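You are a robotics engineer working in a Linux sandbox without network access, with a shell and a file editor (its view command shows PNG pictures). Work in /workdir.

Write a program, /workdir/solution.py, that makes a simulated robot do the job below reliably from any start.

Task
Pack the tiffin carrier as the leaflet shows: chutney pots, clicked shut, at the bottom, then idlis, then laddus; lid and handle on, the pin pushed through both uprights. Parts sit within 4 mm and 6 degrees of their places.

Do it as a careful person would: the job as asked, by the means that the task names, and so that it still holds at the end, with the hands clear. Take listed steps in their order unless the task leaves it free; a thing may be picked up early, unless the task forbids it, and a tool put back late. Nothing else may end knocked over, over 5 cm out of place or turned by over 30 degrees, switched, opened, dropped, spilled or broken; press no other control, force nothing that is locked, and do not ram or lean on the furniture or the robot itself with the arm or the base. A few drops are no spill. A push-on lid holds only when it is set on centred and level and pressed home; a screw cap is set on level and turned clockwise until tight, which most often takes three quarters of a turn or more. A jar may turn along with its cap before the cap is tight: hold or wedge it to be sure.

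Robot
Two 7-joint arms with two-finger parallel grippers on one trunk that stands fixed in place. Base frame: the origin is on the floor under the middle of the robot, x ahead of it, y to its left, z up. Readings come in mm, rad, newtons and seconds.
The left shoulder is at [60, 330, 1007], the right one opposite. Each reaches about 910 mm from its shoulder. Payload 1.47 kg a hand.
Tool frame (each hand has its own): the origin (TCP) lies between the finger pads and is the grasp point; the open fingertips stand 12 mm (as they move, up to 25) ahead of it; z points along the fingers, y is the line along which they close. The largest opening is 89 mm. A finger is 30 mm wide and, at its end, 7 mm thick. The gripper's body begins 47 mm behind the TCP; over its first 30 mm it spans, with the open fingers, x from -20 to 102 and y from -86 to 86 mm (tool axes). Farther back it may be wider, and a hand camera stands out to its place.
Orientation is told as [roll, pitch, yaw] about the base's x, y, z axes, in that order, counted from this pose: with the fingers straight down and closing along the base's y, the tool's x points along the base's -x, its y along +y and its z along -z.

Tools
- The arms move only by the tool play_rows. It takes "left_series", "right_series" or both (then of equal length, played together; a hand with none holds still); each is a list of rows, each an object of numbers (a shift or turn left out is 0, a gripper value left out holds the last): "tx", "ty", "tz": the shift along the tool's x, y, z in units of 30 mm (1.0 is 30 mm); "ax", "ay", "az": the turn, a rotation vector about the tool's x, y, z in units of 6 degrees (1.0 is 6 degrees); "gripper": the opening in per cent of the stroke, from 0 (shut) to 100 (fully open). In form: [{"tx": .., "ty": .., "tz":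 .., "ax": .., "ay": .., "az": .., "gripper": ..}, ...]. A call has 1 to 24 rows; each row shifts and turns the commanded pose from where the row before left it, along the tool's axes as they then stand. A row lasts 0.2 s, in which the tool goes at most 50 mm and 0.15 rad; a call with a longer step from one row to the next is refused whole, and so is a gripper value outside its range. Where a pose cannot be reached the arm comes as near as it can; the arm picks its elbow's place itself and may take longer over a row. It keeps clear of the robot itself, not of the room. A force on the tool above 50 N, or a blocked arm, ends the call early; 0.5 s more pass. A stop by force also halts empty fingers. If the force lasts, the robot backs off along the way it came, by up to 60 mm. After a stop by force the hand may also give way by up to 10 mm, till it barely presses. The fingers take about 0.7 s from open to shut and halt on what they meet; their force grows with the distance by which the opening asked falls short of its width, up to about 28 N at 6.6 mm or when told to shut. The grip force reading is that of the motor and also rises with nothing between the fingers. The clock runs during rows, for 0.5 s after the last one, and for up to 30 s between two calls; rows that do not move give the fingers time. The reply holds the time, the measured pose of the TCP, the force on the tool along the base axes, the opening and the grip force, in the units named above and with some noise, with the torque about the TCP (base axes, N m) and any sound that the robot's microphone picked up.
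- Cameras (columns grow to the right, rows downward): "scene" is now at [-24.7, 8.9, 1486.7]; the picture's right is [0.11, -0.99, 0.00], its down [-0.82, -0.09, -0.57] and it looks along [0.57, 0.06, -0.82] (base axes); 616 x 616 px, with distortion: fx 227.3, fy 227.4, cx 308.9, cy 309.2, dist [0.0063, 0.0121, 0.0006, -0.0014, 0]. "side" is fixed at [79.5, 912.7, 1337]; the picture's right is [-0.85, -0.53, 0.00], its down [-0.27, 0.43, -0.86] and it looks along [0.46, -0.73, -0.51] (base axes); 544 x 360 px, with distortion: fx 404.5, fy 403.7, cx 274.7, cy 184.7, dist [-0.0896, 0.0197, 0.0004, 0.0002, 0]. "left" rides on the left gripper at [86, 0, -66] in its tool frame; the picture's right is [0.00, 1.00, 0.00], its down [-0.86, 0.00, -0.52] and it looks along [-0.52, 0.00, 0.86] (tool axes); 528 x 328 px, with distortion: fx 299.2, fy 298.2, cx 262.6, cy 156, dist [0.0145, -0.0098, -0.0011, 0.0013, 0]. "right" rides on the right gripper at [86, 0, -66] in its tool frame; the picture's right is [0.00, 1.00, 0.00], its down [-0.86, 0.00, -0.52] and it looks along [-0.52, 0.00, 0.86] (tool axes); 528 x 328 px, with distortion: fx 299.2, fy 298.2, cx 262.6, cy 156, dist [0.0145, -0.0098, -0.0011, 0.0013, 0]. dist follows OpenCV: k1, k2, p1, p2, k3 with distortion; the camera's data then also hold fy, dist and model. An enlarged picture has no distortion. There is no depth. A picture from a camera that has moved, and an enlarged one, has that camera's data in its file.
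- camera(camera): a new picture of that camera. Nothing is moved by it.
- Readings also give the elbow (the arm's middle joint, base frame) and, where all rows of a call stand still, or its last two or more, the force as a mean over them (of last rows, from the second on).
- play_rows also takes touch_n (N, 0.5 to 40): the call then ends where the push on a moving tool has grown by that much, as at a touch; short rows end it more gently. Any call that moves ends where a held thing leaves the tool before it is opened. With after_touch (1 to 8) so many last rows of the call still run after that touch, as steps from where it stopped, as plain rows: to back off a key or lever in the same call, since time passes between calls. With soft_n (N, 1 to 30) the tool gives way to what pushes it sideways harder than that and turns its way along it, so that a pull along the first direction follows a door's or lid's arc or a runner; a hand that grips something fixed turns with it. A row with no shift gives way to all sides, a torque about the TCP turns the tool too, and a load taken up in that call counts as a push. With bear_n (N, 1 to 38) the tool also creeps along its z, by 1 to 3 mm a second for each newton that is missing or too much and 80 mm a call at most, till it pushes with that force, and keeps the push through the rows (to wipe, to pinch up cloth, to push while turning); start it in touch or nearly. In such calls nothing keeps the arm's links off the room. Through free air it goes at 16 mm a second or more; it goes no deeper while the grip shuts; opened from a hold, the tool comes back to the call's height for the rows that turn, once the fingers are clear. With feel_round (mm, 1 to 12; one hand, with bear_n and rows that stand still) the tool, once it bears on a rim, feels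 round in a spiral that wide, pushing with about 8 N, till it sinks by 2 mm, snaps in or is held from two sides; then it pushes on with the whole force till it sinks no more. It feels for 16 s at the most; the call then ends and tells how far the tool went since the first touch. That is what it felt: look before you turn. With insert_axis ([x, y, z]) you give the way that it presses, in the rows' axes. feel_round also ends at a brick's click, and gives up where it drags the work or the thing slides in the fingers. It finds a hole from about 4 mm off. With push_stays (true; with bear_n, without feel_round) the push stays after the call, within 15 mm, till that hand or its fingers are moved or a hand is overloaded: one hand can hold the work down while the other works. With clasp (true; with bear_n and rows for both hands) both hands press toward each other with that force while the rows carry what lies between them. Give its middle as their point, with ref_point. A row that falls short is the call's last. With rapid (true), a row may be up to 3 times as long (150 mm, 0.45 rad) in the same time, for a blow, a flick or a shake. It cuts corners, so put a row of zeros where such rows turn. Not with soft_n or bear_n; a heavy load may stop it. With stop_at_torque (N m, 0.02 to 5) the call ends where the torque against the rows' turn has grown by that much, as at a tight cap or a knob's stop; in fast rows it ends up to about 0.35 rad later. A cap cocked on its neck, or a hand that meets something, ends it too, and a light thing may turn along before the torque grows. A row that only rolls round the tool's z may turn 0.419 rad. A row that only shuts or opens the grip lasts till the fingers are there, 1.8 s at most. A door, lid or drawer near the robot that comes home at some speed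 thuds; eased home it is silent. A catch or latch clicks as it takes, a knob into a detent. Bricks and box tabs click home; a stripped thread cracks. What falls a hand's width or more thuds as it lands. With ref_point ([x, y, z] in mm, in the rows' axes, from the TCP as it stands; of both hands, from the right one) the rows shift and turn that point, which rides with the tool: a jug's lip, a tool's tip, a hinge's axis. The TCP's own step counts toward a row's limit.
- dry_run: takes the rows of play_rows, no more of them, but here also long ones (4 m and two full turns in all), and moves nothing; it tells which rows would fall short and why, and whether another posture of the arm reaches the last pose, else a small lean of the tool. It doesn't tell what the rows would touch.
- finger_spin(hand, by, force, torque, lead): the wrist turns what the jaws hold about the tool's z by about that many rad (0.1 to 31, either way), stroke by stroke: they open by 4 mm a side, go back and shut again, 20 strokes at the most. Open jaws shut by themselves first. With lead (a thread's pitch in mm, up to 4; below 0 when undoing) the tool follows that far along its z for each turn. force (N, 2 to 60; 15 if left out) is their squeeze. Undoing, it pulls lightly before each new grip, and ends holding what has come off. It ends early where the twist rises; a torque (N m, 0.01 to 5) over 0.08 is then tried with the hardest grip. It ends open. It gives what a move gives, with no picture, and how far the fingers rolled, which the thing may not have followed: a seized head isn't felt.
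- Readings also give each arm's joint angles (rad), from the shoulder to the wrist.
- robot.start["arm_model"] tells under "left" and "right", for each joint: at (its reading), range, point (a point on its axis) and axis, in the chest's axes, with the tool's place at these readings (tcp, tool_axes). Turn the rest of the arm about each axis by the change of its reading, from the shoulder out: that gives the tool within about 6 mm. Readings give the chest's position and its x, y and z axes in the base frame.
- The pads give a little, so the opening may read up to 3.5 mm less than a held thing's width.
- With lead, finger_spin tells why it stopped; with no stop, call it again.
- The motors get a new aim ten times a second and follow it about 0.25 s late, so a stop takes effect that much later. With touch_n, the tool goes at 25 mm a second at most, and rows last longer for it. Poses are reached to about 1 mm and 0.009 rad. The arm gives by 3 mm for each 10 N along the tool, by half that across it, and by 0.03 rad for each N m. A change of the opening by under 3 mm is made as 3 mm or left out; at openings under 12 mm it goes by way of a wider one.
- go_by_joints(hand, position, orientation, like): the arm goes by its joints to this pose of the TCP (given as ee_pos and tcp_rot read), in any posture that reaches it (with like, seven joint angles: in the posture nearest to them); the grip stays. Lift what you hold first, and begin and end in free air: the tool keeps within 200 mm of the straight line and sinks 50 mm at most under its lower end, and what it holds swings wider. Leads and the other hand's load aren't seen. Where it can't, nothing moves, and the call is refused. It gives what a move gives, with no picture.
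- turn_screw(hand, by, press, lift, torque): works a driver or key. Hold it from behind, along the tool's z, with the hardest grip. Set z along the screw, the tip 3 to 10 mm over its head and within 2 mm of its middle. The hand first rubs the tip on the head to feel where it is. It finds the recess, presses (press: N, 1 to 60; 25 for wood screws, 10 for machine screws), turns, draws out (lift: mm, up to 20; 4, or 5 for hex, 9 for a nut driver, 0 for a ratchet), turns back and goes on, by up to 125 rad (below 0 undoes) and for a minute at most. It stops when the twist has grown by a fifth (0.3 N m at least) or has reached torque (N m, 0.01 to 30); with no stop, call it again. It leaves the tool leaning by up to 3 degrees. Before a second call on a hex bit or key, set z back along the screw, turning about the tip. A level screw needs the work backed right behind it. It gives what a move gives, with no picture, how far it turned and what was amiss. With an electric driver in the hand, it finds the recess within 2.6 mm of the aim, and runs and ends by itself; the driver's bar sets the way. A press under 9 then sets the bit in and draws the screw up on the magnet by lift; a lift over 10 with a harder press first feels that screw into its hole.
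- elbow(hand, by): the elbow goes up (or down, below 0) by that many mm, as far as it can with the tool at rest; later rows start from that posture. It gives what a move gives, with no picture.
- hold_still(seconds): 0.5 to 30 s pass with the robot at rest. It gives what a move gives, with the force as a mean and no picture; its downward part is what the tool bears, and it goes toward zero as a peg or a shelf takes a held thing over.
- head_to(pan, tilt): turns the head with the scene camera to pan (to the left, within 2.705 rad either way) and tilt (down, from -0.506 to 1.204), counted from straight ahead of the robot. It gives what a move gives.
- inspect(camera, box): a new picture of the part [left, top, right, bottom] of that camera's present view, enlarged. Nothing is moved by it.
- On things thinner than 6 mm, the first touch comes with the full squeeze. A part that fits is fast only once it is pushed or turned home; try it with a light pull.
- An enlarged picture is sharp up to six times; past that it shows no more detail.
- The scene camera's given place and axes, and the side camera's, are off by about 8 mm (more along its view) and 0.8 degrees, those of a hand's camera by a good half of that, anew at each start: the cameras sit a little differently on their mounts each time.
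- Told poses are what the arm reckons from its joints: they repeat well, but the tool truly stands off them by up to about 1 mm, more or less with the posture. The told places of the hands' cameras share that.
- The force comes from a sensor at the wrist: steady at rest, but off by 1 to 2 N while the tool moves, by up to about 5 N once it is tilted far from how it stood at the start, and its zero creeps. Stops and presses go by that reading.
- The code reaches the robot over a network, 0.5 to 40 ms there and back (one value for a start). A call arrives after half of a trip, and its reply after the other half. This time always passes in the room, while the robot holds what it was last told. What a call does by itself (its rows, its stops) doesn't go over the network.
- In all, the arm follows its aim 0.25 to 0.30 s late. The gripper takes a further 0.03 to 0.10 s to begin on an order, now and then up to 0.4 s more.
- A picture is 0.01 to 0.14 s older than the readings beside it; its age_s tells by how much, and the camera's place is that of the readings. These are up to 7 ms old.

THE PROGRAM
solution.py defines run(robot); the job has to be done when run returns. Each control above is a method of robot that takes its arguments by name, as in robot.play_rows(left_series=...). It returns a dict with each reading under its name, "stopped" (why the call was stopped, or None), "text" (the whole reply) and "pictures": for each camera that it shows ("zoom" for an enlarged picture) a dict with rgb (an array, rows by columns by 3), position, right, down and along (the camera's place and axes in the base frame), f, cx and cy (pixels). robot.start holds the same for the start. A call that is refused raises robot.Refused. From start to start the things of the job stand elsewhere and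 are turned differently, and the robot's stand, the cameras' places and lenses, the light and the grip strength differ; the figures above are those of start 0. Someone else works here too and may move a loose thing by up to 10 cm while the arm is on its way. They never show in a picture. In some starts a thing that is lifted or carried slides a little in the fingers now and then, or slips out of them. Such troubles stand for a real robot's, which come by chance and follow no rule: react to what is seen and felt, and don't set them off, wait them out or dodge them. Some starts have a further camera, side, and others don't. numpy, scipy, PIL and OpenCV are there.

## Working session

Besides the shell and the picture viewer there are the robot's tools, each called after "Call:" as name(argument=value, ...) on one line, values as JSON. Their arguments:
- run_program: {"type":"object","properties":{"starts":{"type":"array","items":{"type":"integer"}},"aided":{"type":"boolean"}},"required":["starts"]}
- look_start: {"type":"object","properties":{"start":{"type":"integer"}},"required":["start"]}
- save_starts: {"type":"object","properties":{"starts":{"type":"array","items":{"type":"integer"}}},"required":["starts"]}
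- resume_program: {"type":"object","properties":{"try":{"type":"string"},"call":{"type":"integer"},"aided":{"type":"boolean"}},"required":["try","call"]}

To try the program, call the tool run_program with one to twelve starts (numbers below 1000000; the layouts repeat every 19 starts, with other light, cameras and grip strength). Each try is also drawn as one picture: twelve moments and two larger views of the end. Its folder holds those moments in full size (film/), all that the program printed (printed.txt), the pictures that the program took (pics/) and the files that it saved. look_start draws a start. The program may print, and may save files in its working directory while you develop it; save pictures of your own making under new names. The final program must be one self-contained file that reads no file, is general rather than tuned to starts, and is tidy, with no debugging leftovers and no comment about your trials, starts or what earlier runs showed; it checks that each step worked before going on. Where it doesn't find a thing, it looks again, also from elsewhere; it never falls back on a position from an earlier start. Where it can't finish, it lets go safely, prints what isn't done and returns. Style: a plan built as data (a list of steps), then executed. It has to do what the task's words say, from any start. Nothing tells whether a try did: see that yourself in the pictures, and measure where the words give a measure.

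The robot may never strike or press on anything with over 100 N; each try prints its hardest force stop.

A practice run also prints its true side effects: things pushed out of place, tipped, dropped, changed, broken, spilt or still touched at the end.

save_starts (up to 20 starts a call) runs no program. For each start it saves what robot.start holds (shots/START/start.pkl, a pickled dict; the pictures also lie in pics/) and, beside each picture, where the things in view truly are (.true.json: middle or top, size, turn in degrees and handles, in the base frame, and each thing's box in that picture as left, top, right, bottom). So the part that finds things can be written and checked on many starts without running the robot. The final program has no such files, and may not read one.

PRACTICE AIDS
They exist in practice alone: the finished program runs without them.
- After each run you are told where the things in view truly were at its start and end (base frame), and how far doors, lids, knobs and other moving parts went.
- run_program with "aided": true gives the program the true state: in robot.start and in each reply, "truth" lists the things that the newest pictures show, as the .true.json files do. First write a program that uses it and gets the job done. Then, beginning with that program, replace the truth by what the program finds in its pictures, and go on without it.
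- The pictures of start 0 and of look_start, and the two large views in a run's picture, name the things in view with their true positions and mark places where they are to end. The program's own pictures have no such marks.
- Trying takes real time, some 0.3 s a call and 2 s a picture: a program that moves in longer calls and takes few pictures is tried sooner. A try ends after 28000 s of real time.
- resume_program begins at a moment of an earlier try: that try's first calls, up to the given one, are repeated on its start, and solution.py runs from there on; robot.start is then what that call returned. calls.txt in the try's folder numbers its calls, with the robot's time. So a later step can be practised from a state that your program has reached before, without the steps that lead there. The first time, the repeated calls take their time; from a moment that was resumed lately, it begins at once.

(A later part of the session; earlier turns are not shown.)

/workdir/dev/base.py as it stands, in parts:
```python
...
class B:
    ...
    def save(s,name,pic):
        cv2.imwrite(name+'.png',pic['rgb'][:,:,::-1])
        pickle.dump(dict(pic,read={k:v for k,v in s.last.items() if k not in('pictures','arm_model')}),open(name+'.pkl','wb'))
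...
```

Call:
run_program(starts=[500,501,502,503,504,505,506,507,508,509,510,511], aided=false)

```text
start 500: the program ran to its end; ended at 983 s after 615 calls; force stops 0; side effects: none; picture: runs/068_start500/film.png
truly, at the start (base frame, mm): tiffin carrier frame middle [562.0, 43.0, 830.0], turned 87.0 degrees; tiffin tin middle [580.0, 225.0, 764.0], turned -26.0 degrees; tiffin tin middle [645.0, 413.0, 764.0], turned -57.0 degrees; tiffin tin middle [440.0, 415.0, 764.0], turned 103.0 degrees; green chutney pot middle [458.0, 102.0, 755.0], turned -1.0 degrees; small idli middle [577.0, -94.0, 755.0], turned -93.0 degrees; boondi laddu middle [504.0, -95.0, 761.0], turned -93.0 degrees; green chutney pot middle [363.0, 143.0, 755.0], turned -2.0 degrees; small idli middle [573.0, -170.0, 755.0], turned -93.0 degrees; boondi laddu middle [500.0, -167.0, 761.0], turned -93.0 degrees; green chutney pot middle [459.0, 38.0, 755.0], turned -84.0 degrees; small idli middle [569.0, -247.0, 755.0], turned -93.0 degrees; boondi laddu middle [496.0, -239.0, 761.0], turned -93.0 degrees; tiffin lid middle [368.0, -86.0, 749.0], turned 87.0 degrees; tiffin handle middle [693.0, -311.0, 769.0], turned -90.0 degrees; tiffin locking pin middle [375.0, -281.0, 756.0], turned -160.0 degrees
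truly, at the end (base frame, mm): tiffin carrier frame middle [562.0, 43.0, 830.0], turned 87.0 degrees; tiffin tin middle [563.0, 43.0, 768.0], turned -93.0 degrees; tiffin tin middle [562.0, 44.0, 812.0], turned 87.0 degrees; tiffin tin middle [562.0, 44.0, 856.0], turned -92.0 degrees; green chutney pot middle [594.0, 41.0, 763.0], turned -105.0 degrees; small idli middle [548.0, 70.0, 803.0], turned -135.0 degrees; boondi laddu middle [551.0, 65.0, 854.0], turned -114.0 degrees; green chutney pot middle [549.0, 19.0, 763.0], turned 151.0 degrees; small idli middle [592.0, 41.0, 803.0], turned -76.0 degrees; boondi laddu middle [587.0, 43.0, 854.0], turned -111.0 degrees; green chutney pot middle [550.0, 69.0, 763.0], turned -24.0 degrees; small idli middle [546.0, 19.0, 803.0], turned -51.0 degrees; boondi laddu middle [549.0, 23.0, 854.0], turned -51.0 degrees; tiffin lid middle [561.0, 43.0, 884.0], turned -112.0 degrees; tiffin handle middle [563.0, 42.0, 923.0], turned 87.0 degrees; tiffin locking pin middle [563.0, 35.0, 901.0], turned 177.0 degrees
pack pot 3: the pot slid in the fingers
The carrier is packed.

start 501: the program ran to its end; ended at 1084 s after 667 calls; force stops 0; side effects: none; picture: runs/068_start501/film.png
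truly, at the start (base frame, mm): tiffin carrier frame middle [619.0, 103.0, 830.0], turned 140.0 degrees; tiffin tin middle [581.0, 295.0, 764.0], turned 133.0 degrees; tiffin tin middle [635.0, 500.0, 764.0], turned -60.0 degrees; tiffin tin middle [358.0, 444.0, 764.0], turned 83.0 degrees; green chutney pot middle [413.0, 298.0, 755.0], turned -133.0 degrees; small idli middle [619.0, -73.0, 755.0], turned -87.0 degrees; boondi laddu middle [546.0, -81.0, 761.0], turned -87.0 degrees; green chutney pot middle [396.0, 224.0, 755.0], turned -81.0 degrees; small idli middle [622.0, -149.0, 755.0], turned -87.0 degrees; boondi laddu middle [550.0, -153.0, 761.0], turned -87.0 degrees; green chutney pot middle [470.0, 142.0, 755.0], turned 0.0 degrees; small idli middle [626.0, -226.0, 755.0], turned -87.0 degrees; boondi laddu middle [553.0, -225.0, 761.0], turned -87.0 degrees; tiffin lid middle [395.0, -34.0, 749.0], turned -155.0 degrees; tiffin handle middle [426.0, -238.0, 769.0], turned 64.0 degrees; tiffin locking pin middle [333.0, -223.0, 756.0], turned -179.0 degrees
truly, at the end (base frame, mm): tiffin carrier frame middle [551.0, 54.0, 830.0], turned 92.0 degrees; tiffin tin middle [553.0, 53.0, 768.0], turned 92.0 degrees; tiffin tin middle [551.0, 55.0, 856.0], turned -87.0 degrees; tiffin tin middle [552.0, 54.0, 812.0], turned 92.0 degrees; green chutney pot middle [540.0, 28.0, 763.0], turned -1.0 degrees; small idli middle [537.0, 80.0, 803.0], turned -130.0 degrees; boondi laddu middle [538.0, 75.0, 854.0], turned -165.0 degrees; green chutney pot middle [583.0, 55.0, 763.0], turned 68.0 degrees; small idli middle [582.0, 55.0, 803.0], turned -70.0 degrees; boondi laddu middle [576.0, 56.0, 854.0], turned -107.0 degrees; green chutney pot middle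 [536.0, 78.0, 763.0], turned -119.0 degrees; small idli middle [538.0, 29.0, 803.0], turned -46.0 degrees; boondi laddu middle [540.0, 33.0, 854.0], turned -46.0 degrees; tiffin lid middle [551.0, 55.0, 884.0], turned -124.0 degrees; tiffin handle middle [552.0, 55.0, 923.0], turned 92.0 degrees; tiffin locking pin middle [552.0, 47.0, 901.0], turned -178.0 degrees
pack pot 1: the pot slipped from the fingers
pack pot 3: the pot slid in the fingers
pack laddu 1: the laddu is not where it was
put the handle on: the right hand was stopped on its way: stopped in row 7 (right hand): the held thing left the tool; the commanded pose is now the measured one
The carrier is packed.

start 502: the program ran to its end; ended at 1050 s after 645 calls; force stops 0; side effects: none; picture: runs/068_start502/film.png
truly, at the start (base frame, mm): tiffin carrier frame middle [733.0, 138.0, 830.0], turned 107.0 degrees; tiffin tin middle [674.0, 301.0, 764.0], turned -90.0 degrees; tiffin tin middle [774.0, 512.0, 764.0], turned -84.0 degrees; tiffin tin middle [492.0, 507.0, 764.0], turned -163.0 degrees; green chutney pot middle [547.0, 239.0, 755.0], turned 83.0 degrees; small idli middle [777.0, -42.0, 755.0], turned -93.0 degrees; boondi laddu middle [704.0, -43.0, 761.0], turned -93.0 degrees; green chutney pot middle [476.0, 217.0, 755.0], turned -96.0 degrees; small idli middle [773.0, -119.0, 755.0], turned -93.0 degrees; boondi laddu middle [700.0, -115.0, 761.0], turned -93.0 degrees; green chutney pot middle [559.0, 44.0, 755.0], turned -163.0 degrees; small idli middle [769.0, -196.0, 755.0], turned -93.0 degrees; boondi laddu middle [696.0, -187.0, 761.0], turned -93.0 degrees; tiffin lid middle [539.0, -70.0, 749.0], turned -93.0 degrees; tiffin handle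 middle [600.0, -235.0, 769.0], turned -98.0 degrees; tiffin locking pin middle [417.0, -104.0, 756.0], turned 169.0 degrees
truly, at the end (base frame, mm): tiffin carrier frame middle [506.0, 102.0, 830.0], turned 89.0 degrees; tiffin tin middle [506.0, 103.0, 768.0], turned 89.0 degrees; tiffin tin middle [507.0, 103.0, 856.0], turned 90.0 degrees; tiffin tin middle [506.0, 102.0, 812.0], turned 90.0 degrees; green chutney pot middle [492.0, 130.0, 763.0], turned -115.0 degrees; small idli middle [491.0, 129.0, 803.0], turned 11.0 degrees; boondi laddu middle [494.0, 123.0, 854.0], turned 12.0 degrees; green chutney pot middle [536.0, 103.0, 763.0], turned -56.0 degrees; small idli middle [492.0, 78.0, 803.0], turned 168.0 degrees; boondi laddu middle [531.0, 103.0, 854.0], turned -108.0 degrees; green chutney pot middle [491.0, 78.0, 763.0], turned -12.0 degrees; small idli middle [536.0, 102.0, 803.0], turned -73.0 degrees; boondi laddu middle [495.0, 83.0, 854.0], turned 59.0 degrees; tiffin lid middle [506.0, 103.0, 884.0], turned -63.0 degrees; tiffin handle middle [506.0, 103.0, 923.0], turned 89.0 degrees; tiffin locking pin middle [506.0, 95.0, 901.0], turned 179.0 degrees
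pack pot 1: the fingers met something on their way to the pot
The carrier is packed.

start 503: the program ran to its end; ended at 1073 s after 685 calls; force stops 0; side effects: none; picture: runs/068_start503/film.png
truly, at the start (base frame, mm): tiffin carrier frame middle [702.0, 71.0, 830.0], turned 145.0 degrees; tiffin tin middle [776.0, 262.0, 764.0], turned 26.0 degrees; tiffin tin middle [677.0, 455.0, 764.0], turned -18.0 degrees; tiffin tin middle [490.0, 483.0, 764.0], turned -35.0 degrees; green chutney pot middle [628.0, 235.0, 755.0], turned -39.0 degrees; small idli middle [750.0, -91.0, 755.0], turned -99.0 degrees; boondi laddu middle [677.0, -85.0, 761.0], turned -99.0 degrees; green chutney pot middle [555.0, 158.0, 755.0], turned -94.0 degrees; small idli middle [738.0, -167.0, 755.0], turned -99.0 degrees; boondi laddu middle [666.0, -156.0, 761.0], turned -99.0 degrees; green chutney pot middle [525.0, 54.0, 755.0], turned -114.0 degrees; small idli middle [726.0, -243.0, 755.0], turned -99.0 degrees; boondi laddu middle [655.0, -227.0, 761.0], turned -99.0 degrees; tiffin lid middle [521.0, -53.0, 749.0], turned -87.0 degrees; tiffin handle middle [555.0, -278.0, 769.0], turned 103.0 degrees; tiffin locking pin middle [474.0, -225.0, 756.0], turned 177.0 degrees
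truly, at the end (base frame, mm): tiffin carrier frame middle [517.0, 136.0, 830.0], turned 90.0 degrees; tiffin tin middle [519.0, 135.0, 768.0], turned -90.0 degrees; tiffin tin middle [517.0, 137.0, 856.0], turned 90.0 degrees; tiffin tin middle [518.0, 135.0, 812.0], turned -89.0 degrees; green chutney pot middle [505.0, 110.0, 763.0], turned 30.0 degrees; small idli middle [503.0, 161.0, 803.0], turned -24.0 degrees; boondi laddu middle [506.0, 157.0, 854.0], turned -2.0 degrees; green chutney pot middle [549.0, 135.0, 763.0], turned 170.0 degrees; small idli middle [547.0, 136.0, 803.0], turned -108.0 degrees; boondi laddu middle [541.0, 136.0, 854.0], turned -108.0 degrees; green chutney pot middle [504.0, 160.0, 763.0], turned -166.0 degrees; small idli middle [504.0, 110.0, 803.0], turned 169.0 degrees; boondi laddu middle [506.0, 116.0, 854.0], turned -12.0 degrees; tiffin lid middle [518.0, 136.0, 884.0], turned -72.0 degrees; tiffin handle middle [518.0, 136.0, 923.0], turned -90.0 degrees; tiffin locking pin middle [518.0, 128.0, 901.0], turned -180.0 degrees
put tin 1 in the frame: the tin is not seen to sit in its place
put tin 1 in the frame: the tin is not seen to sit in its place
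The carrier is packed.

start 504: the program ran to its end; ended at 1026 s after 648 calls; force stops 0; side effects: none; picture: runs/068_start504/film.png
truly, at the start (base frame, mm): tiffin carrier frame middle [687.0, 104.0, 830.0], turned 72.0 degrees; tiffin tin middle [665.0, 265.0, 764.0], turned 174.0 degrees; tiffin tin middle [679.0, 432.0, 764.0], turned -24.0 degrees; tiffin tin middle [478.0, 418.0, 764.0], turned 89.0 degrees; green chutney pot middle [535.0, 266.0, 755.0], turned 14.0 degrees; small idli middle [726.0, -93.0, 755.0], turned -81.0 degrees; boondi laddu middle [655.0, -110.0, 761.0], turned -81.0 degrees; green chutney pot middle [529.0, 188.0, 755.0], turned -85.0 degrees; small idli middle [738.0, -169.0, 755.0], turned -81.0 degrees; boondi laddu middle [666.0, -181.0, 761.0], turned -81.0 degrees; green chutney pot middle [519.0, 76.0, 755.0], turned -16.0 degrees; small idli middle [751.0, -245.0, 755.0], turned -81.0 degrees; boondi laddu middle [678.0, -252.0, 761.0], turned -81.0 degrees; tiffin lid middle [485.0, -50.0, 749.0], turned -90.0 degrees; tiffin handle middle [549.0, -199.0, 769.0], turned -73.0 degrees; tiffin locking pin middle [426.0, -251.0, 756.0], turned 178.0 degrees
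truly, at the end (base frame, mm): tiffin carrier frame middle [530.0, 95.0, 830.0], turned 90.0 degrees; tiffin tin middle [530.0, 95.0, 768.0], turned 91.0 degrees; tiffin tin middle [529.0, 96.0, 856.0], turned -89.0 degrees; tiffin tin middle [531.0, 95.0, 812.0], turned 90.0 degrees; green chutney pot middle [515.0, 69.0, 763.0], turned 80.0 degrees; small idli middle [516.0, 121.0, 803.0], turned 12.0 degrees; boondi laddu middle [517.0, 117.0, 854.0], turned -111.0 degrees; green chutney pot middle [559.0, 94.0, 763.0], turned 54.0 degrees; small idli middle [559.0, 95.0, 803.0], turned 108.0 degrees; boondi laddu middle [554.0, 96.0, 854.0], turned -107.0 degrees; green chutney pot middle [516.0, 120.0, 763.0], turned -27.0 degrees; small idli middle [516.0, 71.0, 803.0], turned -156.0 degrees; boondi laddu middle [517.0, 75.0, 854.0], turned 97.0 degrees; tiffin lid middle [529.0, 95.0, 884.0], turned 90.0 degrees; tiffin handle middle [529.0, 96.0, 923.0], turned 89.0 degrees; tiffin locking pin middle [530.0, 88.0, 901.0], turned 1.0 degrees
click on cap 2: the left hand was stopped on its way: stopped in row 5 (left hand): the held thing left the tool; the commanded pose is now the measured one
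pack idli 2: the idli is not where it was
put tin 3 in the frame: the left hand was stopped on its way: stopped in row 5 (left hand): the held thing left the tool; the commanded pose is now the measured one
The carrier is packed.

start 505: the program ran to its end; ended at 1031 s after 637 calls; force stops 0; side effects: none; picture: runs/068_start505/film.png
truly, at the start (base frame, mm): tiffin carrier frame middle [739.0, 13.0, 830.0], turned 96.0 degrees; tiffin tin middle [698.0, 204.0, 764.0], turned -87.0 degrees; tiffin tin middle [716.0, 405.0, 764.0], turned -168.0 degrees; tiffin tin middle [524.0, 457.0, 764.0], turned -148.0 degrees; green chutney pot middle [569.0, 96.0, 755.0], turned 11.0 degrees; small idli middle [743.0, -163.0, 755.0], turned -105.0 degrees; boondi laddu middle [671.0, -150.0, 761.0], turned -105.0 degrees; green chutney pot middle [528.0, 170.0, 755.0], turned -105.0 degrees; small idli middle [724.0, -238.0, 755.0], turned -105.0 degrees; boondi laddu middle [653.0, -219.0, 761.0], turned -105.0 degrees; green chutney pot middle [500.0, 32.0, 755.0], turned -178.0 degrees; small idli middle [704.0, -312.0, 755.0], turned -105.0 degrees; boondi laddu middle [635.0, -289.0, 761.0], turned -105.0 degrees; tiffin lid middle [465.0, -98.0, 749.0], turned -14.0 degrees; tiffin handle middle [521.0, -308.0, 769.0], turned -56.0 degrees; tiffin locking pin middle [402.0, -286.0, 756.0], turned 179.0 degrees
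truly, at the end (base frame, mm): tiffin carrier frame middle [595.0, -11.0, 830.0], turned 90.0 degrees; tiffin tin middle [595.0, -11.0, 768.0], turned -90.0 degrees; tiffin tin middle [595.0, -11.0, 812.0], turned 91.0 degrees; tiffin tin middle [595.0, -11.0, 856.0], turned 89.0 degrees; green chutney pot middle [580.0, 14.0, 763.0], turned -125.0 degrees; small idli middle [580.0, 15.0, 803.0], turned 48.0 degrees; boondi laddu middle [583.0, 10.0, 854.0], turned -111.0 degrees; green chutney pot middle [581.0, -37.0, 763.0], turned 52.0 degrees; small idli middle [625.0, -11.0, 803.0], turned -72.0 degrees; boondi laddu middle [619.0, -11.0, 854.0], turned -108.0 degrees; green chutney pot middle [625.0, -11.0, 763.0], turned -119.0 degrees; small idli middle [580.0, -36.0, 803.0], turned -156.0 degrees; boondi laddu middle [582.0, -31.0, 854.0], turned -12.0 degrees; tiffin lid middle [595.0, -11.0, 884.0], turned 171.0 degrees; tiffin handle middle [595.0, -10.0, 923.0], turned 90.0 degrees; tiffin locking pin middle [595.0, -18.0, 901.0], turned -180.0 degrees
pack pot 3: the pot slipped from the fingers
put the lid on: the lid slipped from the fingers
The carrier is packed.

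start 506: the program ran to its end; ended at 1125 s after 687 calls; force stops 0; side effects: none; picture: runs/068_start506/film.png
truly, at the start (base frame, mm): tiffin carrier frame middle [630.0, 70.0, 830.0], turned -146.0 degrees; tiffin tin middle [567.0, 285.0, 764.0], turned -113.0 degrees; tiffin tin middle [584.0, 496.0, 764.0], turned 80.0 degrees; tiffin tin middle [394.0, 473.0, 764.0], turned -120.0 degrees; green chutney pot middle [351.0, 296.0, 755.0], turned 29.0 degrees; small idli middle [595.0, -68.0, 755.0], turned -90.0 degrees; boondi laddu middle [522.0, -73.0, 761.0], turned -90.0 degrees; green chutney pot middle [448.0, 187.0, 755.0], turned -177.0 degrees; small idli middle [595.0, -145.0, 755.0], turned -90.0 degrees; boondi laddu middle [522.0, -145.0, 761.0], turned -90.0 degrees; green chutney pot middle [385.0, 104.0, 755.0], turned -89.0 degrees; small idli middle [595.0, -222.0, 755.0], turned -90.0 degrees; boondi laddu middle [522.0, -217.0, 761.0], turned -90.0 degrees; tiffin lid middle [347.0, -30.0, 749.0], turned -9.0 degrees; tiffin handle middle [509.0, -365.0, 769.0], turned -45.0 degrees; tiffin locking pin middle [334.0, -216.0, 756.0], turned -154.0 degrees
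truly, at the end (base frame, mm): tiffin carrier frame middle [537.0, 71.0, 830.0], turned -90.0 degrees; tiffin tin middle [538.0, 70.0, 768.0], turned -90.0 degrees; tiffin tin middle [537.0, 70.0, 856.0], turned 91.0 degrees; tiffin tin middle [537.0, 70.0, 812.0], turned -90.0 degrees; green chutney pot middle [568.0, 69.0, 763.0], turned 29.0 degrees; small idli middle [522.0, 96.0, 803.0], turned -132.0 degrees; boondi laddu middle [525.0, 91.0, 854.0], turned -111.0 degrees; green chutney pot middle [523.0, 94.0, 763.0], turned 138.0 degrees; small idli middle [568.0, 71.0, 803.0], turned -71.0 degrees; boondi laddu middle [560.0, 71.0, 854.0], turned -108.0 degrees; green chutney pot middle [523.0, 43.0, 763.0], turned 136.0 degrees; small idli middle [523.0, 45.0, 803.0], turned -48.0 degrees; boondi laddu middle [525.0, 50.0, 854.0], turned -48.0 degrees; tiffin lid middle [536.0, 71.0, 884.0], turned -174.0 degrees; tiffin handle middle [537.0, 72.0, 923.0], turned 90.0 degrees; tiffin locking pin middle [538.0, 63.0, 901.0], turned -180.0 degrees
put tin 1 in the frame: the left hand was stopped on its way: stopped in row 5 (left hand): the held thing left the tool; the commanded pose is now the measured one
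pack pot 2: the left hand was stopped on its way: stopped in row 4 (left hand): the held thing left the tool; the commanded pose is now the measured one
pack pot 2: the right hand was stopped on its way: stopped in row 5 (right hand): the held thing left the tool; the commanded pose is now the measured one
click on cap 3: the cap is not where it was
The carrier is packed.

start 507: the program ran to its end; ended at 1067 s after 676 calls; force stops 0; side effects: none; picture: runs/068_start507/film.png
truly, at the start (base frame, mm): tiffin carrier frame middle [707.0, 139.0, 830.0], turned -126.0 degrees; tiffin tin middle [706.0, 323.0, 764.0], turned 85.0 degrees; tiffin tin middle [781.0, 550.0, 764.0], turned 24.0 degrees; tiffin tin middle [560.0, 529.0, 764.0], turned 9.0 degrees; green chutney pot middle [568.0, 280.0, 755.0], turned -150.0 degrees; small idli middle [725.0, -12.0, 755.0], turned -86.0 degrees; boondi laddu middle [653.0, -22.0, 761.0], turned -86.0 degrees; green chutney pot middle [559.0, 198.0, 755.0], turned 10.0 degrees; small idli middle [731.0, -89.0, 755.0], turned -86.0 degrees; boondi laddu middle [658.0, -94.0, 761.0], turned -86.0 degrees; green chutney pot middle [566.0, 127.0, 755.0], turned 162.0 degrees; small idli middle [737.0, -165.0, 755.0], turned -86.0 degrees; boondi laddu middle [664.0, -166.0, 761.0], turned -86.0 degrees; tiffin lid middle [504.0, 11.0, 749.0], turned -80.0 degrees; tiffin handle middle [642.0, -297.0, 769.0], turned 167.0 degrees; tiffin locking pin middle [489.0, -159.0, 756.0], turned 155.0 degrees
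truly, at the end (base frame, mm): tiffin carrier frame middle [479.0, 149.0, 830.0], turned -89.0 degrees; tiffin tin middle [480.0, 149.0, 768.0], turned 91.0 degrees; tiffin tin middle [479.0, 148.0, 856.0], turned -88.0 degrees; tiffin tin middle [479.0, 148.0, 812.0], turned -89.0 degrees; green chutney pot middle [468.0, 124.0, 763.0], turned -94.0 degrees; small idli middle [464.0, 174.0, 803.0], turned 13.0 degrees; boondi laddu middle [466.0, 169.0, 854.0], turned 34.0 degrees; green chutney pot middle [510.0, 150.0, 763.0], turned -99.0 degrees; small idli middle [508.0, 148.0, 803.0], turned -107.0 degrees; boondi laddu middle [502.0, 149.0, 854.0], turned 109.0 degrees; green chutney pot middle [465.0, 175.0, 763.0], turned 128.0 degrees; small idli middle [465.0, 124.0, 803.0], turned 97.0 degrees; boondi laddu middle [467.0, 128.0, 854.0], turned -119.0 degrees; tiffin lid middle [478.0, 149.0, 884.0], turned -79.0 degrees; tiffin handle middle [478.0, 148.0, 923.0], turned -89.0 degrees; tiffin locking pin middle [479.0, 140.0, 901.0], turned -179.0 degrees
pack pot 3: the left hand was stopped on its way: stopped in row 5 (left hand): the held thing left the tool; the commanded pose is now the measured one
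pack pot 3: the pot slid in the fingers
click on cap 3: the cap is not seen to sit in its place
The carrier is packed.

start 508: the program ran to its end; ended at 969 s after 611 calls; force stops 0; side effects: none; picture: runs/068_start508/film.png
truly, at the start (base frame, mm): tiffin carrier frame middle [576.0, 129.0, 830.0], turned -75.0 degrees; tiffin tin middle [578.0, 343.0, 764.0], turned -99.0 degrees; tiffin tin middle [555.0, 596.0, 764.0], turned 164.0 degrees; tiffin tin middle [371.0, 509.0, 764.0], turned 28.0 degrees; green chutney pot middle [460.0, 331.0, 755.0], turned -88.0 degrees; small idli middle [609.0, -51.0, 755.0], turned -103.0 degrees; boondi laddu middle [537.0, -40.0, 761.0], turned -103.0 degrees; green chutney pot middle [422.0, 248.0, 755.0], turned -173.0 degrees; small idli middle [592.0, -126.0, 755.0], turned -103.0 degrees; boondi laddu middle [521.0, -110.0, 761.0], turned -103.0 degrees; green chutney pot middle [434.0, 144.0, 755.0], turned 99.0 degrees; small idli middle [575.0, -201.0, 755.0], turned -103.0 degrees; boondi laddu middle [505.0, -180.0, 761.0], turned -103.0 degrees; tiffin lid middle [372.0, -3.0, 749.0], turned -92.0 degrees; tiffin handle middle [533.0, -312.0, 769.0], turned 154.0 degrees; tiffin locking pin middle [341.0, -201.0, 756.0], turned -164.0 degrees
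truly, at the end (base frame, mm): tiffin carrier frame middle [527.0, 90.0, 830.0], turned -92.0 degrees; tiffin tin middle [528.0, 89.0, 768.0], turned -92.0 degrees; tiffin tin middle [527.0, 88.0, 856.0], turned 87.0 degrees; tiffin tin middle [527.0, 90.0, 812.0], turned 87.0 degrees; green chutney pot middle [512.0, 64.0, 763.0], turned -33.0 degrees; small idli middle [513.0, 116.0, 803.0], turned 46.0 degrees; boondi laddu middle [516.0, 110.0, 854.0], turned -134.0 degrees; green chutney pot middle [558.0, 87.0, 763.0], turned 62.0 degrees; small idli middle [557.0, 89.0, 803.0], turned -74.0 degrees; boondi laddu middle [551.0, 89.0, 854.0], turned -110.0 degrees; green chutney pot middle [515.0, 114.0, 763.0], turned 80.0 degrees; small idli middle [512.0, 65.0, 803.0], turned -50.0 degrees; boondi laddu middle [515.0, 68.0, 854.0], turned -50.0 degrees; tiffin lid middle [527.0, 89.0, 884.0], turned 71.0 degrees; tiffin handle middle [528.0, 90.0, 923.0], turned -92.0 degrees; tiffin locking pin middle [527.0, 82.0, 901.0], turned 178.0 degrees
put tin 2 in the frame: the tin is not where it was
The carrier is packed.

start 509: the program ran to its end; ended at 1042 s after 644 calls; force stops 0; side effects: none; picture: runs/068_start509/film.png
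truly, at the start (base frame, mm): tiffin carrier frame middle [614.0, -26.0, 830.0], turned 3.0 degrees; tiffin tin middle [583.0, 146.0, 764.0], turned -7.0 degrees; tiffin tin middle [666.0, 336.0, 764.0], turned -120.0 degrees; tiffin tin middle [331.0, 359.0, 764.0], turned -99.0 degrees; green chutney pot middle [444.0, 152.0, 755.0], turned 97.0 degrees; small idli middle [587.0, -161.0, 755.0], turned -95.0 degrees; boondi laddu middle [514.0, -160.0, 761.0], turned -95.0 degrees; green chutney pot middle [353.0, 81.0, 755.0], turned -100.0 degrees; small idli middle [581.0, -238.0, 755.0], turned -95.0 degrees; boondi laddu middle [508.0, -232.0, 761.0], turned -95.0 degrees; green chutney pot middle [446.0, -18.0, 755.0], turned -158.0 degrees; small idli middle [574.0, -315.0, 755.0], turned -95.0 degrees; boondi laddu middle [502.0, -304.0, 761.0], turned -95.0 degrees; tiffin lid middle [376.0, -138.0, 749.0], turned -80.0 degrees; tiffin handle middle [449.0, -468.0, 769.0], turned 167.0 degrees; tiffin locking pin middle [411.0, -326.0, 756.0], turned 160.0 degrees
truly, at the end (base frame, mm): tiffin carrier frame middle [579.0, -11.0, 830.0], turned 90.0 degrees; tiffin tin middle [578.0, -12.0, 768.0], turned -90.0 degrees; tiffin tin middle [579.0, -11.0, 812.0], turned -90.0 degrees; tiffin tin middle [578.0, -12.0, 856.0], turned 89.0 degrees; green chutney pot middle [608.0, -12.0, 763.0], turned -63.0 degrees; small idli middle [564.0, 15.0, 803.0], turned -131.0 degrees; boondi laddu middle [567.0, 10.0, 854.0], turned -167.0 degrees; green chutney pot middle [562.0, -37.0, 763.0], turned -94.0 degrees; small idli middle [609.0, -11.0, 803.0], turned -72.0 degrees; boondi laddu middle [603.0, -12.0, 854.0], turned -109.0 degrees; green chutney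 pot middle [564.0, 15.0, 763.0], turned 103.0 degrees; small idli middle [564.0, -36.0, 803.0], turned -47.0 degrees; boondi laddu middle [566.0, -33.0, 854.0], turned -12.0 degrees; tiffin lid middle [578.0, -11.0, 884.0], turned -50.0 degrees; tiffin handle middle [578.0, -11.0, 923.0], turned -90.0 degrees; tiffin locking pin middle [579.0, -20.0, 901.0], turned 179.0 degrees
put tin 1 in the frame: the carrier is not where it was
The carrier is packed.

start 510: the program ran to its end; ended at 967 s after 615 calls; force stops 0; side effects: none; picture: runs/068_start510/film.png
truly, at the start (base frame, mm): tiffin carrier frame middle [669.0, 78.0, 830.0], turned 7.0 degrees; tiffin tin middle [717.0, 233.0, 764.0], turned -9.0 degrees; tiffin tin middle [707.0, 480.0, 764.0], turned -171.0 degrees; tiffin tin middle [505.0, 421.0, 764.0], turned -92.0 degrees; green chutney pot middle [580.0, 298.0, 755.0], turned 115.0 degrees; small idli middle [719.0, -68.0, 755.0], turned -86.0 degrees; boondi laddu middle [646.0, -78.0, 761.0], turned -86.0 degrees; green chutney pot middle [589.0, 204.0, 755.0], turned -127.0 degrees; small idli middle [724.0, -145.0, 755.0], turned -86.0 degrees; boondi laddu middle [652.0, -150.0, 761.0], turned -86.0 degrees; green chutney pot middle [552.0, 121.0, 755.0], turned -81.0 degrees; small idli middle [730.0, -221.0, 755.0], turned -86.0 degrees; boondi laddu middle [657.0, -222.0, 761.0], turned -86.0 degrees; tiffin lid middle [480.0, -28.0, 749.0], turned 78.0 degrees; tiffin handle middle [677.0, -357.0, 769.0], turned -9.0 degrees; tiffin locking pin middle [459.0, -242.0, 756.0], turned 165.0 degrees
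truly, at the end (base frame, mm): tiffin carrier frame middle [551.0, 104.0, 830.0], turned -91.0 degrees; tiffin tin middle [552.0, 105.0, 768.0], turned -90.0 degrees; tiffin tin middle [551.0, 104.0, 856.0], turned -92.0 degrees; tiffin tin middle [551.0, 105.0, 812.0], turned -91.0 degrees; green chutney pot middle [538.0, 79.0, 763.0], turned -175.0 degrees; small idli middle [536.0, 131.0, 803.0], turned -25.0 degrees; boondi laddu middle [540.0, 126.0, 854.0], turned -76.0 degrees; green chutney pot middle [582.0, 105.0, 763.0], turned 121.0 degrees; small idli middle [581.0, 105.0, 803.0], turned -73.0 degrees; boondi laddu middle [574.0, 104.0, 854.0], turned 107.0 degrees; green chutney pot middle [538.0, 130.0, 763.0], turned 124.0 degrees; small idli middle [537.0, 80.0, 803.0], turned 95.0 degrees; boondi laddu middle [538.0, 83.0, 854.0], turned -13.0 degrees; tiffin lid middle [550.0, 104.0, 884.0], turned 107.0 degrees; tiffin handle middle [551.0, 105.0, 923.0], turned 89.0 degrees; tiffin locking pin middle [552.0, 97.0, 901.0], turned 179.0 degrees
The carrier is packed.

start 511: the program ran to its end; ended at 982 s after 614 calls; force stops 0; side effects: none; picture: runs/068_start511/film.png
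truly, at the start (base frame, mm): tiffin carrier frame middle [584.0, 37.0, 830.0], turned -158.0 degrees; tiffin tin middle [621.0, 204.0, 764.0], turned -1.0 degrees; tiffin tin middle [682.0, 435.0, 764.0], turned -11.0 degrees; tiffin tin middle [396.0, 383.0, 764.0], turned -29.0 degrees; green chutney pot middle [424.0, 234.0, 755.0], turned -145.0 degrees; small idli middle [601.0, -129.0, 755.0], turned -66.0 degrees; boondi laddu middle [536.0, -162.0, 761.0], turned -66.0 degrees; green chutney pot middle [365.0, 121.0, 755.0], turned -75.0 degrees; small idli middle [632.0, -199.0, 755.0], turned -66.0 degrees; boondi laddu middle [565.0, -228.0, 761.0], turned -66.0 degrees; green chutney pot middle [380.0, 45.0, 755.0], turned -84.0 degrees; small idli middle [663.0, -270.0, 755.0], turned -66.0 degrees; boondi laddu middle [594.0, -294.0, 761.0], turned -66.0 degrees; tiffin lid middle [362.0, -75.0, 749.0], turned -100.0 degrees; tiffin handle middle [282.0, -265.0, 769.0], turned 85.0 degrees; tiffin locking pin middle [420.0, -316.0, 756.0], turned 165.0 degrees
truly, at the end (base frame, mm): tiffin carrier frame middle [585.0, 36.0, 830.0], turned -90.0 degrees; tiffin tin middle [586.0, 36.0, 768.0], turned -90.0 degrees; tiffin tin middle [585.0, 38.0, 856.0], turned -90.0 degrees; tiffin tin middle [586.0, 37.0, 812.0], turned 90.0 degrees; green chutney pot middle [571.0, 11.0, 763.0], turned -65.0 degrees; small idli middle [571.0, 62.0, 803.0], turned -168.0 degrees; boondi laddu middle [574.0, 59.0, 854.0], turned -168.0 degrees; green chutney pot middle [616.0, 37.0, 763.0], turned 97.0 degrees; small idli middle [616.0, 37.0, 803.0], turned -72.0 degrees; boondi laddu middle [610.0, 38.0, 854.0], turned -107.0 degrees; green chutney pot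 middle [572.0, 63.0, 763.0], turned 161.0 degrees; small idli middle [571.0, 12.0, 803.0], turned 97.0 degrees; boondi laddu middle [573.0, 16.0, 854.0], turned -12.0 degrees; tiffin lid middle [585.0, 37.0, 884.0], turned 170.0 degrees; tiffin handle middle [585.0, 37.0, 923.0], turned -91.0 degrees; tiffin locking pin middle [585.0, 29.0, 901.0], turned 180.0 degrees
The carrier is packed.
```

```bash
cd /workdir; cat > /tmp/fin.py <<'P'
import numpy as np,sys
# frame x y yaw | tins x y yaw | pots | idlis | laddus | lid | handle x y yaw | pin x y yaw
def check(D):
  for s,d in D.items():
    f=np.array(d[0][:2],float); yaw=(d[0][2]%180)-180; c,n=np.cos(np.radians(yaw)),np.sin(np.radians(yaw)); R=np.array([[c,-n],[n,c]])
    w=lambda a:abs((a-yaw+90)%180-90)
    def ring(P,r): 
        S=[f+R@(r*np.array([np.cos(np.radians(a)),np.sin(np.radians(a))])) for a in (90,210,330)]
        return max(min(np.linalg.norm(np.array(p)-q) for p in P) for q in S)
    e=dict(tin=max(np.linalg.norm(np.array(t[:2])-f) for t in d[1]),pot=ring(d[2],29.6),idli=ring(d[3],29.3),laddu=ring(d[4],24),lid=np.linalg.norm(d[5]-f),handle=np.linalg.norm(d[6][:2]-f),pin=np.linalg.norm(d[7][:2]-f-R@[7.7,0]))
    a=max([w(t[2]) for t in d[1]]+[w(d[6][2]),w(d[7][2]+90)])
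    print(s,' '.join(f'{k} {v:.1f}' for k,v in e.items()),'| worst turn',a,'OK' if max(e.values())<4 and a<6 else 'BAD')
P
cat > /tmp/fin068.py <<'P'
exec(open('/tmp/fin.py').read())
check({
500:[(562,43,87),[(563,43,-93),(562,44,87),(562,44,-92)],[(594,41),(549,19),(550,69)],[(548,70),(592,41),(546,19)],[(551,65),(587,43),(549,23)],(561,43),(563,42,87),(563,35,177)],
501:[(551,54,92),[(553,53,92),(551,55,-87),(552,54,92)],[(540,28),(583,55),(536,78)],[(537,80),(582,55),(538,29)],[(538,75),(576,56),(540,33)],(551,55),(552,55,92),(552,47,-178)],
502:[(506,102,89),[(506,103,89),(507,103,90),(506,102,90)],[(492,130),(536,103),(491,78)],[(491,129),(492,78),(536,102)],[(494,123),(531,103),(495,83)],(506,103),(506,103,89),(506,95,179)],
503:[(517,136,90),[(519,135,-90),(517,137,90),(518,135,-89)],[(505,110),(549,135),(504,160)],[(503,161),(547,136),(504,110)],[(506,157),(541,136),(506,116)],(518,136),(518,136,-90),(518,128,-180)],
504:[(530,95,90),[(530,95,91),(529,96,-89),(531,95,90)],[(515,69),(559,94),(516,120)],[(516,121),(559,95),(516,71)],[(517,117),(554,96),(517,75)],(529,95),(529,96,89),(530,88,1)],
505:[(595,-11,90),[(595,-11,-90),(595,-11,91),(595,-11,89)],[(580,14),(581,-37),(625,-11)],[(580,15),(625,-11),(580,-36)],[(583,10),(619,-11),(582,-31)],(595,-11),(595,-10,90),(595,-18,-180)],
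506:[(537,71,-90),[(538,70,-90),(537,70,91),(537,70,-90)],[(568,69),(523,94),(523,43)],[(522,96),(568,71),(523,45)],[(525,91),(560,71),(525,50)],(536,71),(537,72,90),(538,63,-180)],
507:[(479,149,-89),[(480,149,91),(479,148,-88),(479,148,-89)],[(468,124),(510,150),(465,175)],[(464,174),(508,148),(465,124)],[(466,169),(502,149),(467,128)],(478,149),(478,148,-89),(479,140,-179)],
508:[(527,90,-92),[(528,89,-92),(527,88,87),(527,90,87)],[(512,64),(558,87),(515,114)],[(513,116),(557,89),(512,65)],[(516,110),(551,89),(515,68)],(527,89),(528,90,-92),(527,82,178)],
509:[(579,-11,90),[(578,-12,-90),(579,-11,-90),(578,-12,89)],[(608,-12),(562,-37),(564,15)],[(564,15),(609,-11),(564,-36)],[(567,10),(603,-12),(566,-33)],(578,-11),(578,-11,-90),(579,-20,179)],
510:[(551,104,-91),[(552,105,-90),(551,104,-92),(551,105,-91)],[(538,79),(582,105),(538,130)],[(536,131),(581,105),(537,80)],[(540,126),(574,104),(538,83)],(550,104),(551,105,89),(552,97,179)],
511:[(585,36,-90),[(586,36,-90),(585,38,-90),(586,37,90)],[(571,11),(616,37),(572,63)],[(571,62),(616,37),(571,12)],[(574,59),(610,38),(573,16)],(585,37),(585,37,-91),(585,29,180)],
})
P
python3 /tmp/fin068.py; ls runs/068_start504; ls runs/068_start504/pics | tail -12; tail -30 runs/068_start504/calls.txt | cut -c1-200; cat runs/068_start504/printed.txt
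```

```text
500 tin 1.0 pot 3.2 idli 1.1 laddu 1.6 lid 1.0 handle 1.4 pin 1.4 | worst turn 1 OK
501 tin 2.2 pot 2.9 idli 1.9 laddu 1.5 lid 1.0 handle 1.4 pin 1.0 | worst turn 1 OK
502 tin 1.4 pot 2.1 idli 1.6 laddu 2.1 lid 1.0 handle 1.0 pin 0.7 | worst turn 1 OK
503 tin 2.2 pot 2.8 idli 1.8 laddu 1.3 lid 1.0 handle 1.0 pin 1.0 | worst turn 1 OK
504 tin 1.4 pot 1.2 idli 1.5 laddu 1.6 lid 1.0 handle 1.4 pin 0.7 | worst turn 1 OK
505 tin 0.0 pot 0.9 idli 0.7 laddu 1.3 lid 0.0 handle 1.0 pin 0.7 | worst turn 1 OK
506 tin 1.4 pot 2.8 idli 1.7 laddu 1.0 lid 1.0 handle 1.0 pin 1.0 | worst turn 1 OK
507 tin 1.0 pot 3.5 idli 1.5 laddu 1.1 lid 1.0 handle 1.4 pin 1.3 | worst turn 1 OK
508 tin 2.0 pot 2.9 idli 0.7 laddu 1.8 lid 1.0 handle 1.0 pin 0.4 | worst turn 1 OK
509 tin 1.4 pot 2.2 idli 0.7 laddu 1.6 lid 1.0 handle 1.0 pin 1.3 | worst turn 1 OK
510 tin 1.4 pot 2.3 idli 1.7 laddu 1.2 lid 1.0 handle 1.0 pin 1.3 | worst turn 1 OK
511 tin 2.0 pot 2.3 idli 2.0 laddu 2.4 lid 1.0 handle 1.0 pin 0.7 | worst turn 1 OK
calls.txt
film
film.png
pics
printed.txt
solution.py
669_zoom.json
669_zoom.png
677_zoom.json
677_zoom.png
679_zoom.json
679_zoom.png
682_zoom.json
682_zoom.png
691_zoom.json
691_zoom.png
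698_zoom.json
698_zoom.png
619 978.8 s play_rows
620 980.1 s play_rows
621 981.7 s play_rows
622 983.6 s play_rows
623 984.7 s play_rows
624 986.5 s go_by_joints
625 989.6 s play_rows
626 989.6 s inspect
627 991.3 s play_rows
628 991.3 s inspect
629 994.0 s play_rows
630 995.0 s hold_still
631 995.0 s inspect
632 997.5 s play_rows
633 998.4 s play_rows
634 999.4 s hold_still
635 1004.7 s play_rows
636 1007.8 s play_rows
637 1008.8 s hold_still
638 1009.5 s play_rows
639 1012.6 s play_rows
640 1012.7 s inspect
641 1013.9 s play_rows
642 1015.4 s play_rows
643 1016.2 s play_rows
644 1019.3 s play_rows
645 1021.9 s play_rows
646 1022.9 s hold_still
647 1022.9 s inspect
648 1025.6 s play_rows
click on cap 2: the left hand was stopped on its way: stopped in row 5 (left hand): the held thing left the tool; the commanded pose is now the measured one
pack idli 2: the idli is not where it was
put tin 3 in the frame: the left hand was stopped on its way: stopped in row 5 (left hand): the held thing left the tool; the commanded pose is now the measured one
The carrier is packed.
```

```bash
cd /workdir; grep -n "def pin_outline" -B12 -A22 src/b_shapes.py; grep -n '"pin"' src/*.py | cut -c1-200
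```

```text
186-    return np.vstack([oblong(-69, 69, 15, 1.0), oblong(59.4, 64.6, 9, 1.5), oblong(-64.6, -59.4, 9, 1.5)])
187-
188-
189-def handle_outline(eye):
190-    return np.vstack([plate_outline(eye), contour(SOLIDS["handle"][1], eye)])
191-
192-
193-def shaft_outline(eye):
194-    samples = contour(SOLIDS["pin"][1], eye)
195-    return samples[samples[:, 0] > PIN_KNOB + 4]
196-
197-
198:def pin_outline(eye):
199-    return np.vstack([contour(SOLIDS["pin"][0], eye, 2.0), shaft_outline(eye)])
200-
201-
202-def tray_outline(_eye):
203-    corners = rounded_rectangle(*TRAY[:2], 18.0, TRAY[2])
204-    return stroke(*corners, corners[0], spacing=3.0)
205-
206-
207-def leaflet_outline(_eye):
208-    back, side, top = LEAFLET
209-    return stroke([back / 3, -side, top / 3], [0, -side, 0], [0, side, 0], [back / 3, side, top / 3], spacing=4.0)
210-
211-
212-def upturned_pot_outline(eye):
213-    wall = contour(SOLIDS["upturned pot"][0], eye, 0.5)
214-    return np.vstack([wall[wall[:, 2] < POT_HEIGHT - 0.1], ring(POT_FOOT, POT_HEIGHT)])
215-
216-
217-def tipped_pot_outline(eye):
218-    lying = FALLEN["tipped pot"][1]
219-    eye = lying.inverse()(eye)
220-    parts = [contour(SOLIDS["pot"][0], eye)]
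src/b_shapes.py:194:    samples = contour(SOLIDS["pin"][1], eye)
src/b_shapes.py:199:    return np.vstack([contour(SOLIDS["pin"][0], eye, 2.0), shaft_outline(eye)])
src/b_shapes.py:252:    "pin": [roller(7.6, -PIN_KNOB, PIN_KNOB),
src/b_shapes.py:267:    "pin": pin_outline, "tray": tray_outline, "leaflet": leaflet_outline,
src/d_scan.py:49:    "pin": Sign("black", (9,), 16, doubt=(9, 180), origin=(0, 0, 16), sure=0.5),
src/e_world.py:209:        bared = [view.without(solids_of(self.packed("handle", "pin")), 0.5) for view in views]
src/e_world.py:241:        views = [view.without(solids_of(self.packed("pin")), 0.5) for view in views]
src/f_plan.py:48:    "pin": Grip(16, 0, 13, ((-5, 0, 180),), (0,), (0, -10, 10, -20, 20), (0, -10, 10, -20, 20),
src/f_plan.py:168:    return [standing(places[k], CARRIER_YAW).raised(14.0 * (thing.kind == "pin"))
src/g_job.py:680:    Step("push the pin through", Job.lock, "pin", standing([82.2, 0, HOLE_HEIGHT], 180.0)),
```

```bash
cd /workdir; python3 - <<'P'
from PIL import Image
import glob
def sheet(fs,out,w=520):
    ims=[Image.open(f).convert('RGB') for f in fs]; ims=[i.resize((w,int(i.height*w/i.width))) for i in ims]
    h=max(i.height for i in ims); S=Image.new('RGB',(w*3,h*((len(ims)+2)//3)))
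    for k,i in enumerate(ims): S.paste(i,(k%3*w,k//3*h))
    S.save(out)
a=sorted(glob.glob('runs/068_start504/pics/*.png'))[-7:]; b=sorted(glob.glob('runs/068_start505/pics/*.png'))[-2:]
print(a,b); sheet(a+b,'/tmp/a.png',440)
P
```

```text
['runs/068_start504/pics/664_zoom.png', 'runs/068_start504/pics/669_zoom.png', 'runs/068_start504/pics/677_zoom.png', 'runs/068_start504/pics/679_zoom.png', 'runs/068_start504/pics/682_zoom.png', 'runs/068_start504/pics/691_zoom.png', 'runs/068_start504/pics/698_zoom.png'] ['runs/068_start505/pics/681_zoom.png', 'runs/068_start505/pics/688_zoom.png']
```

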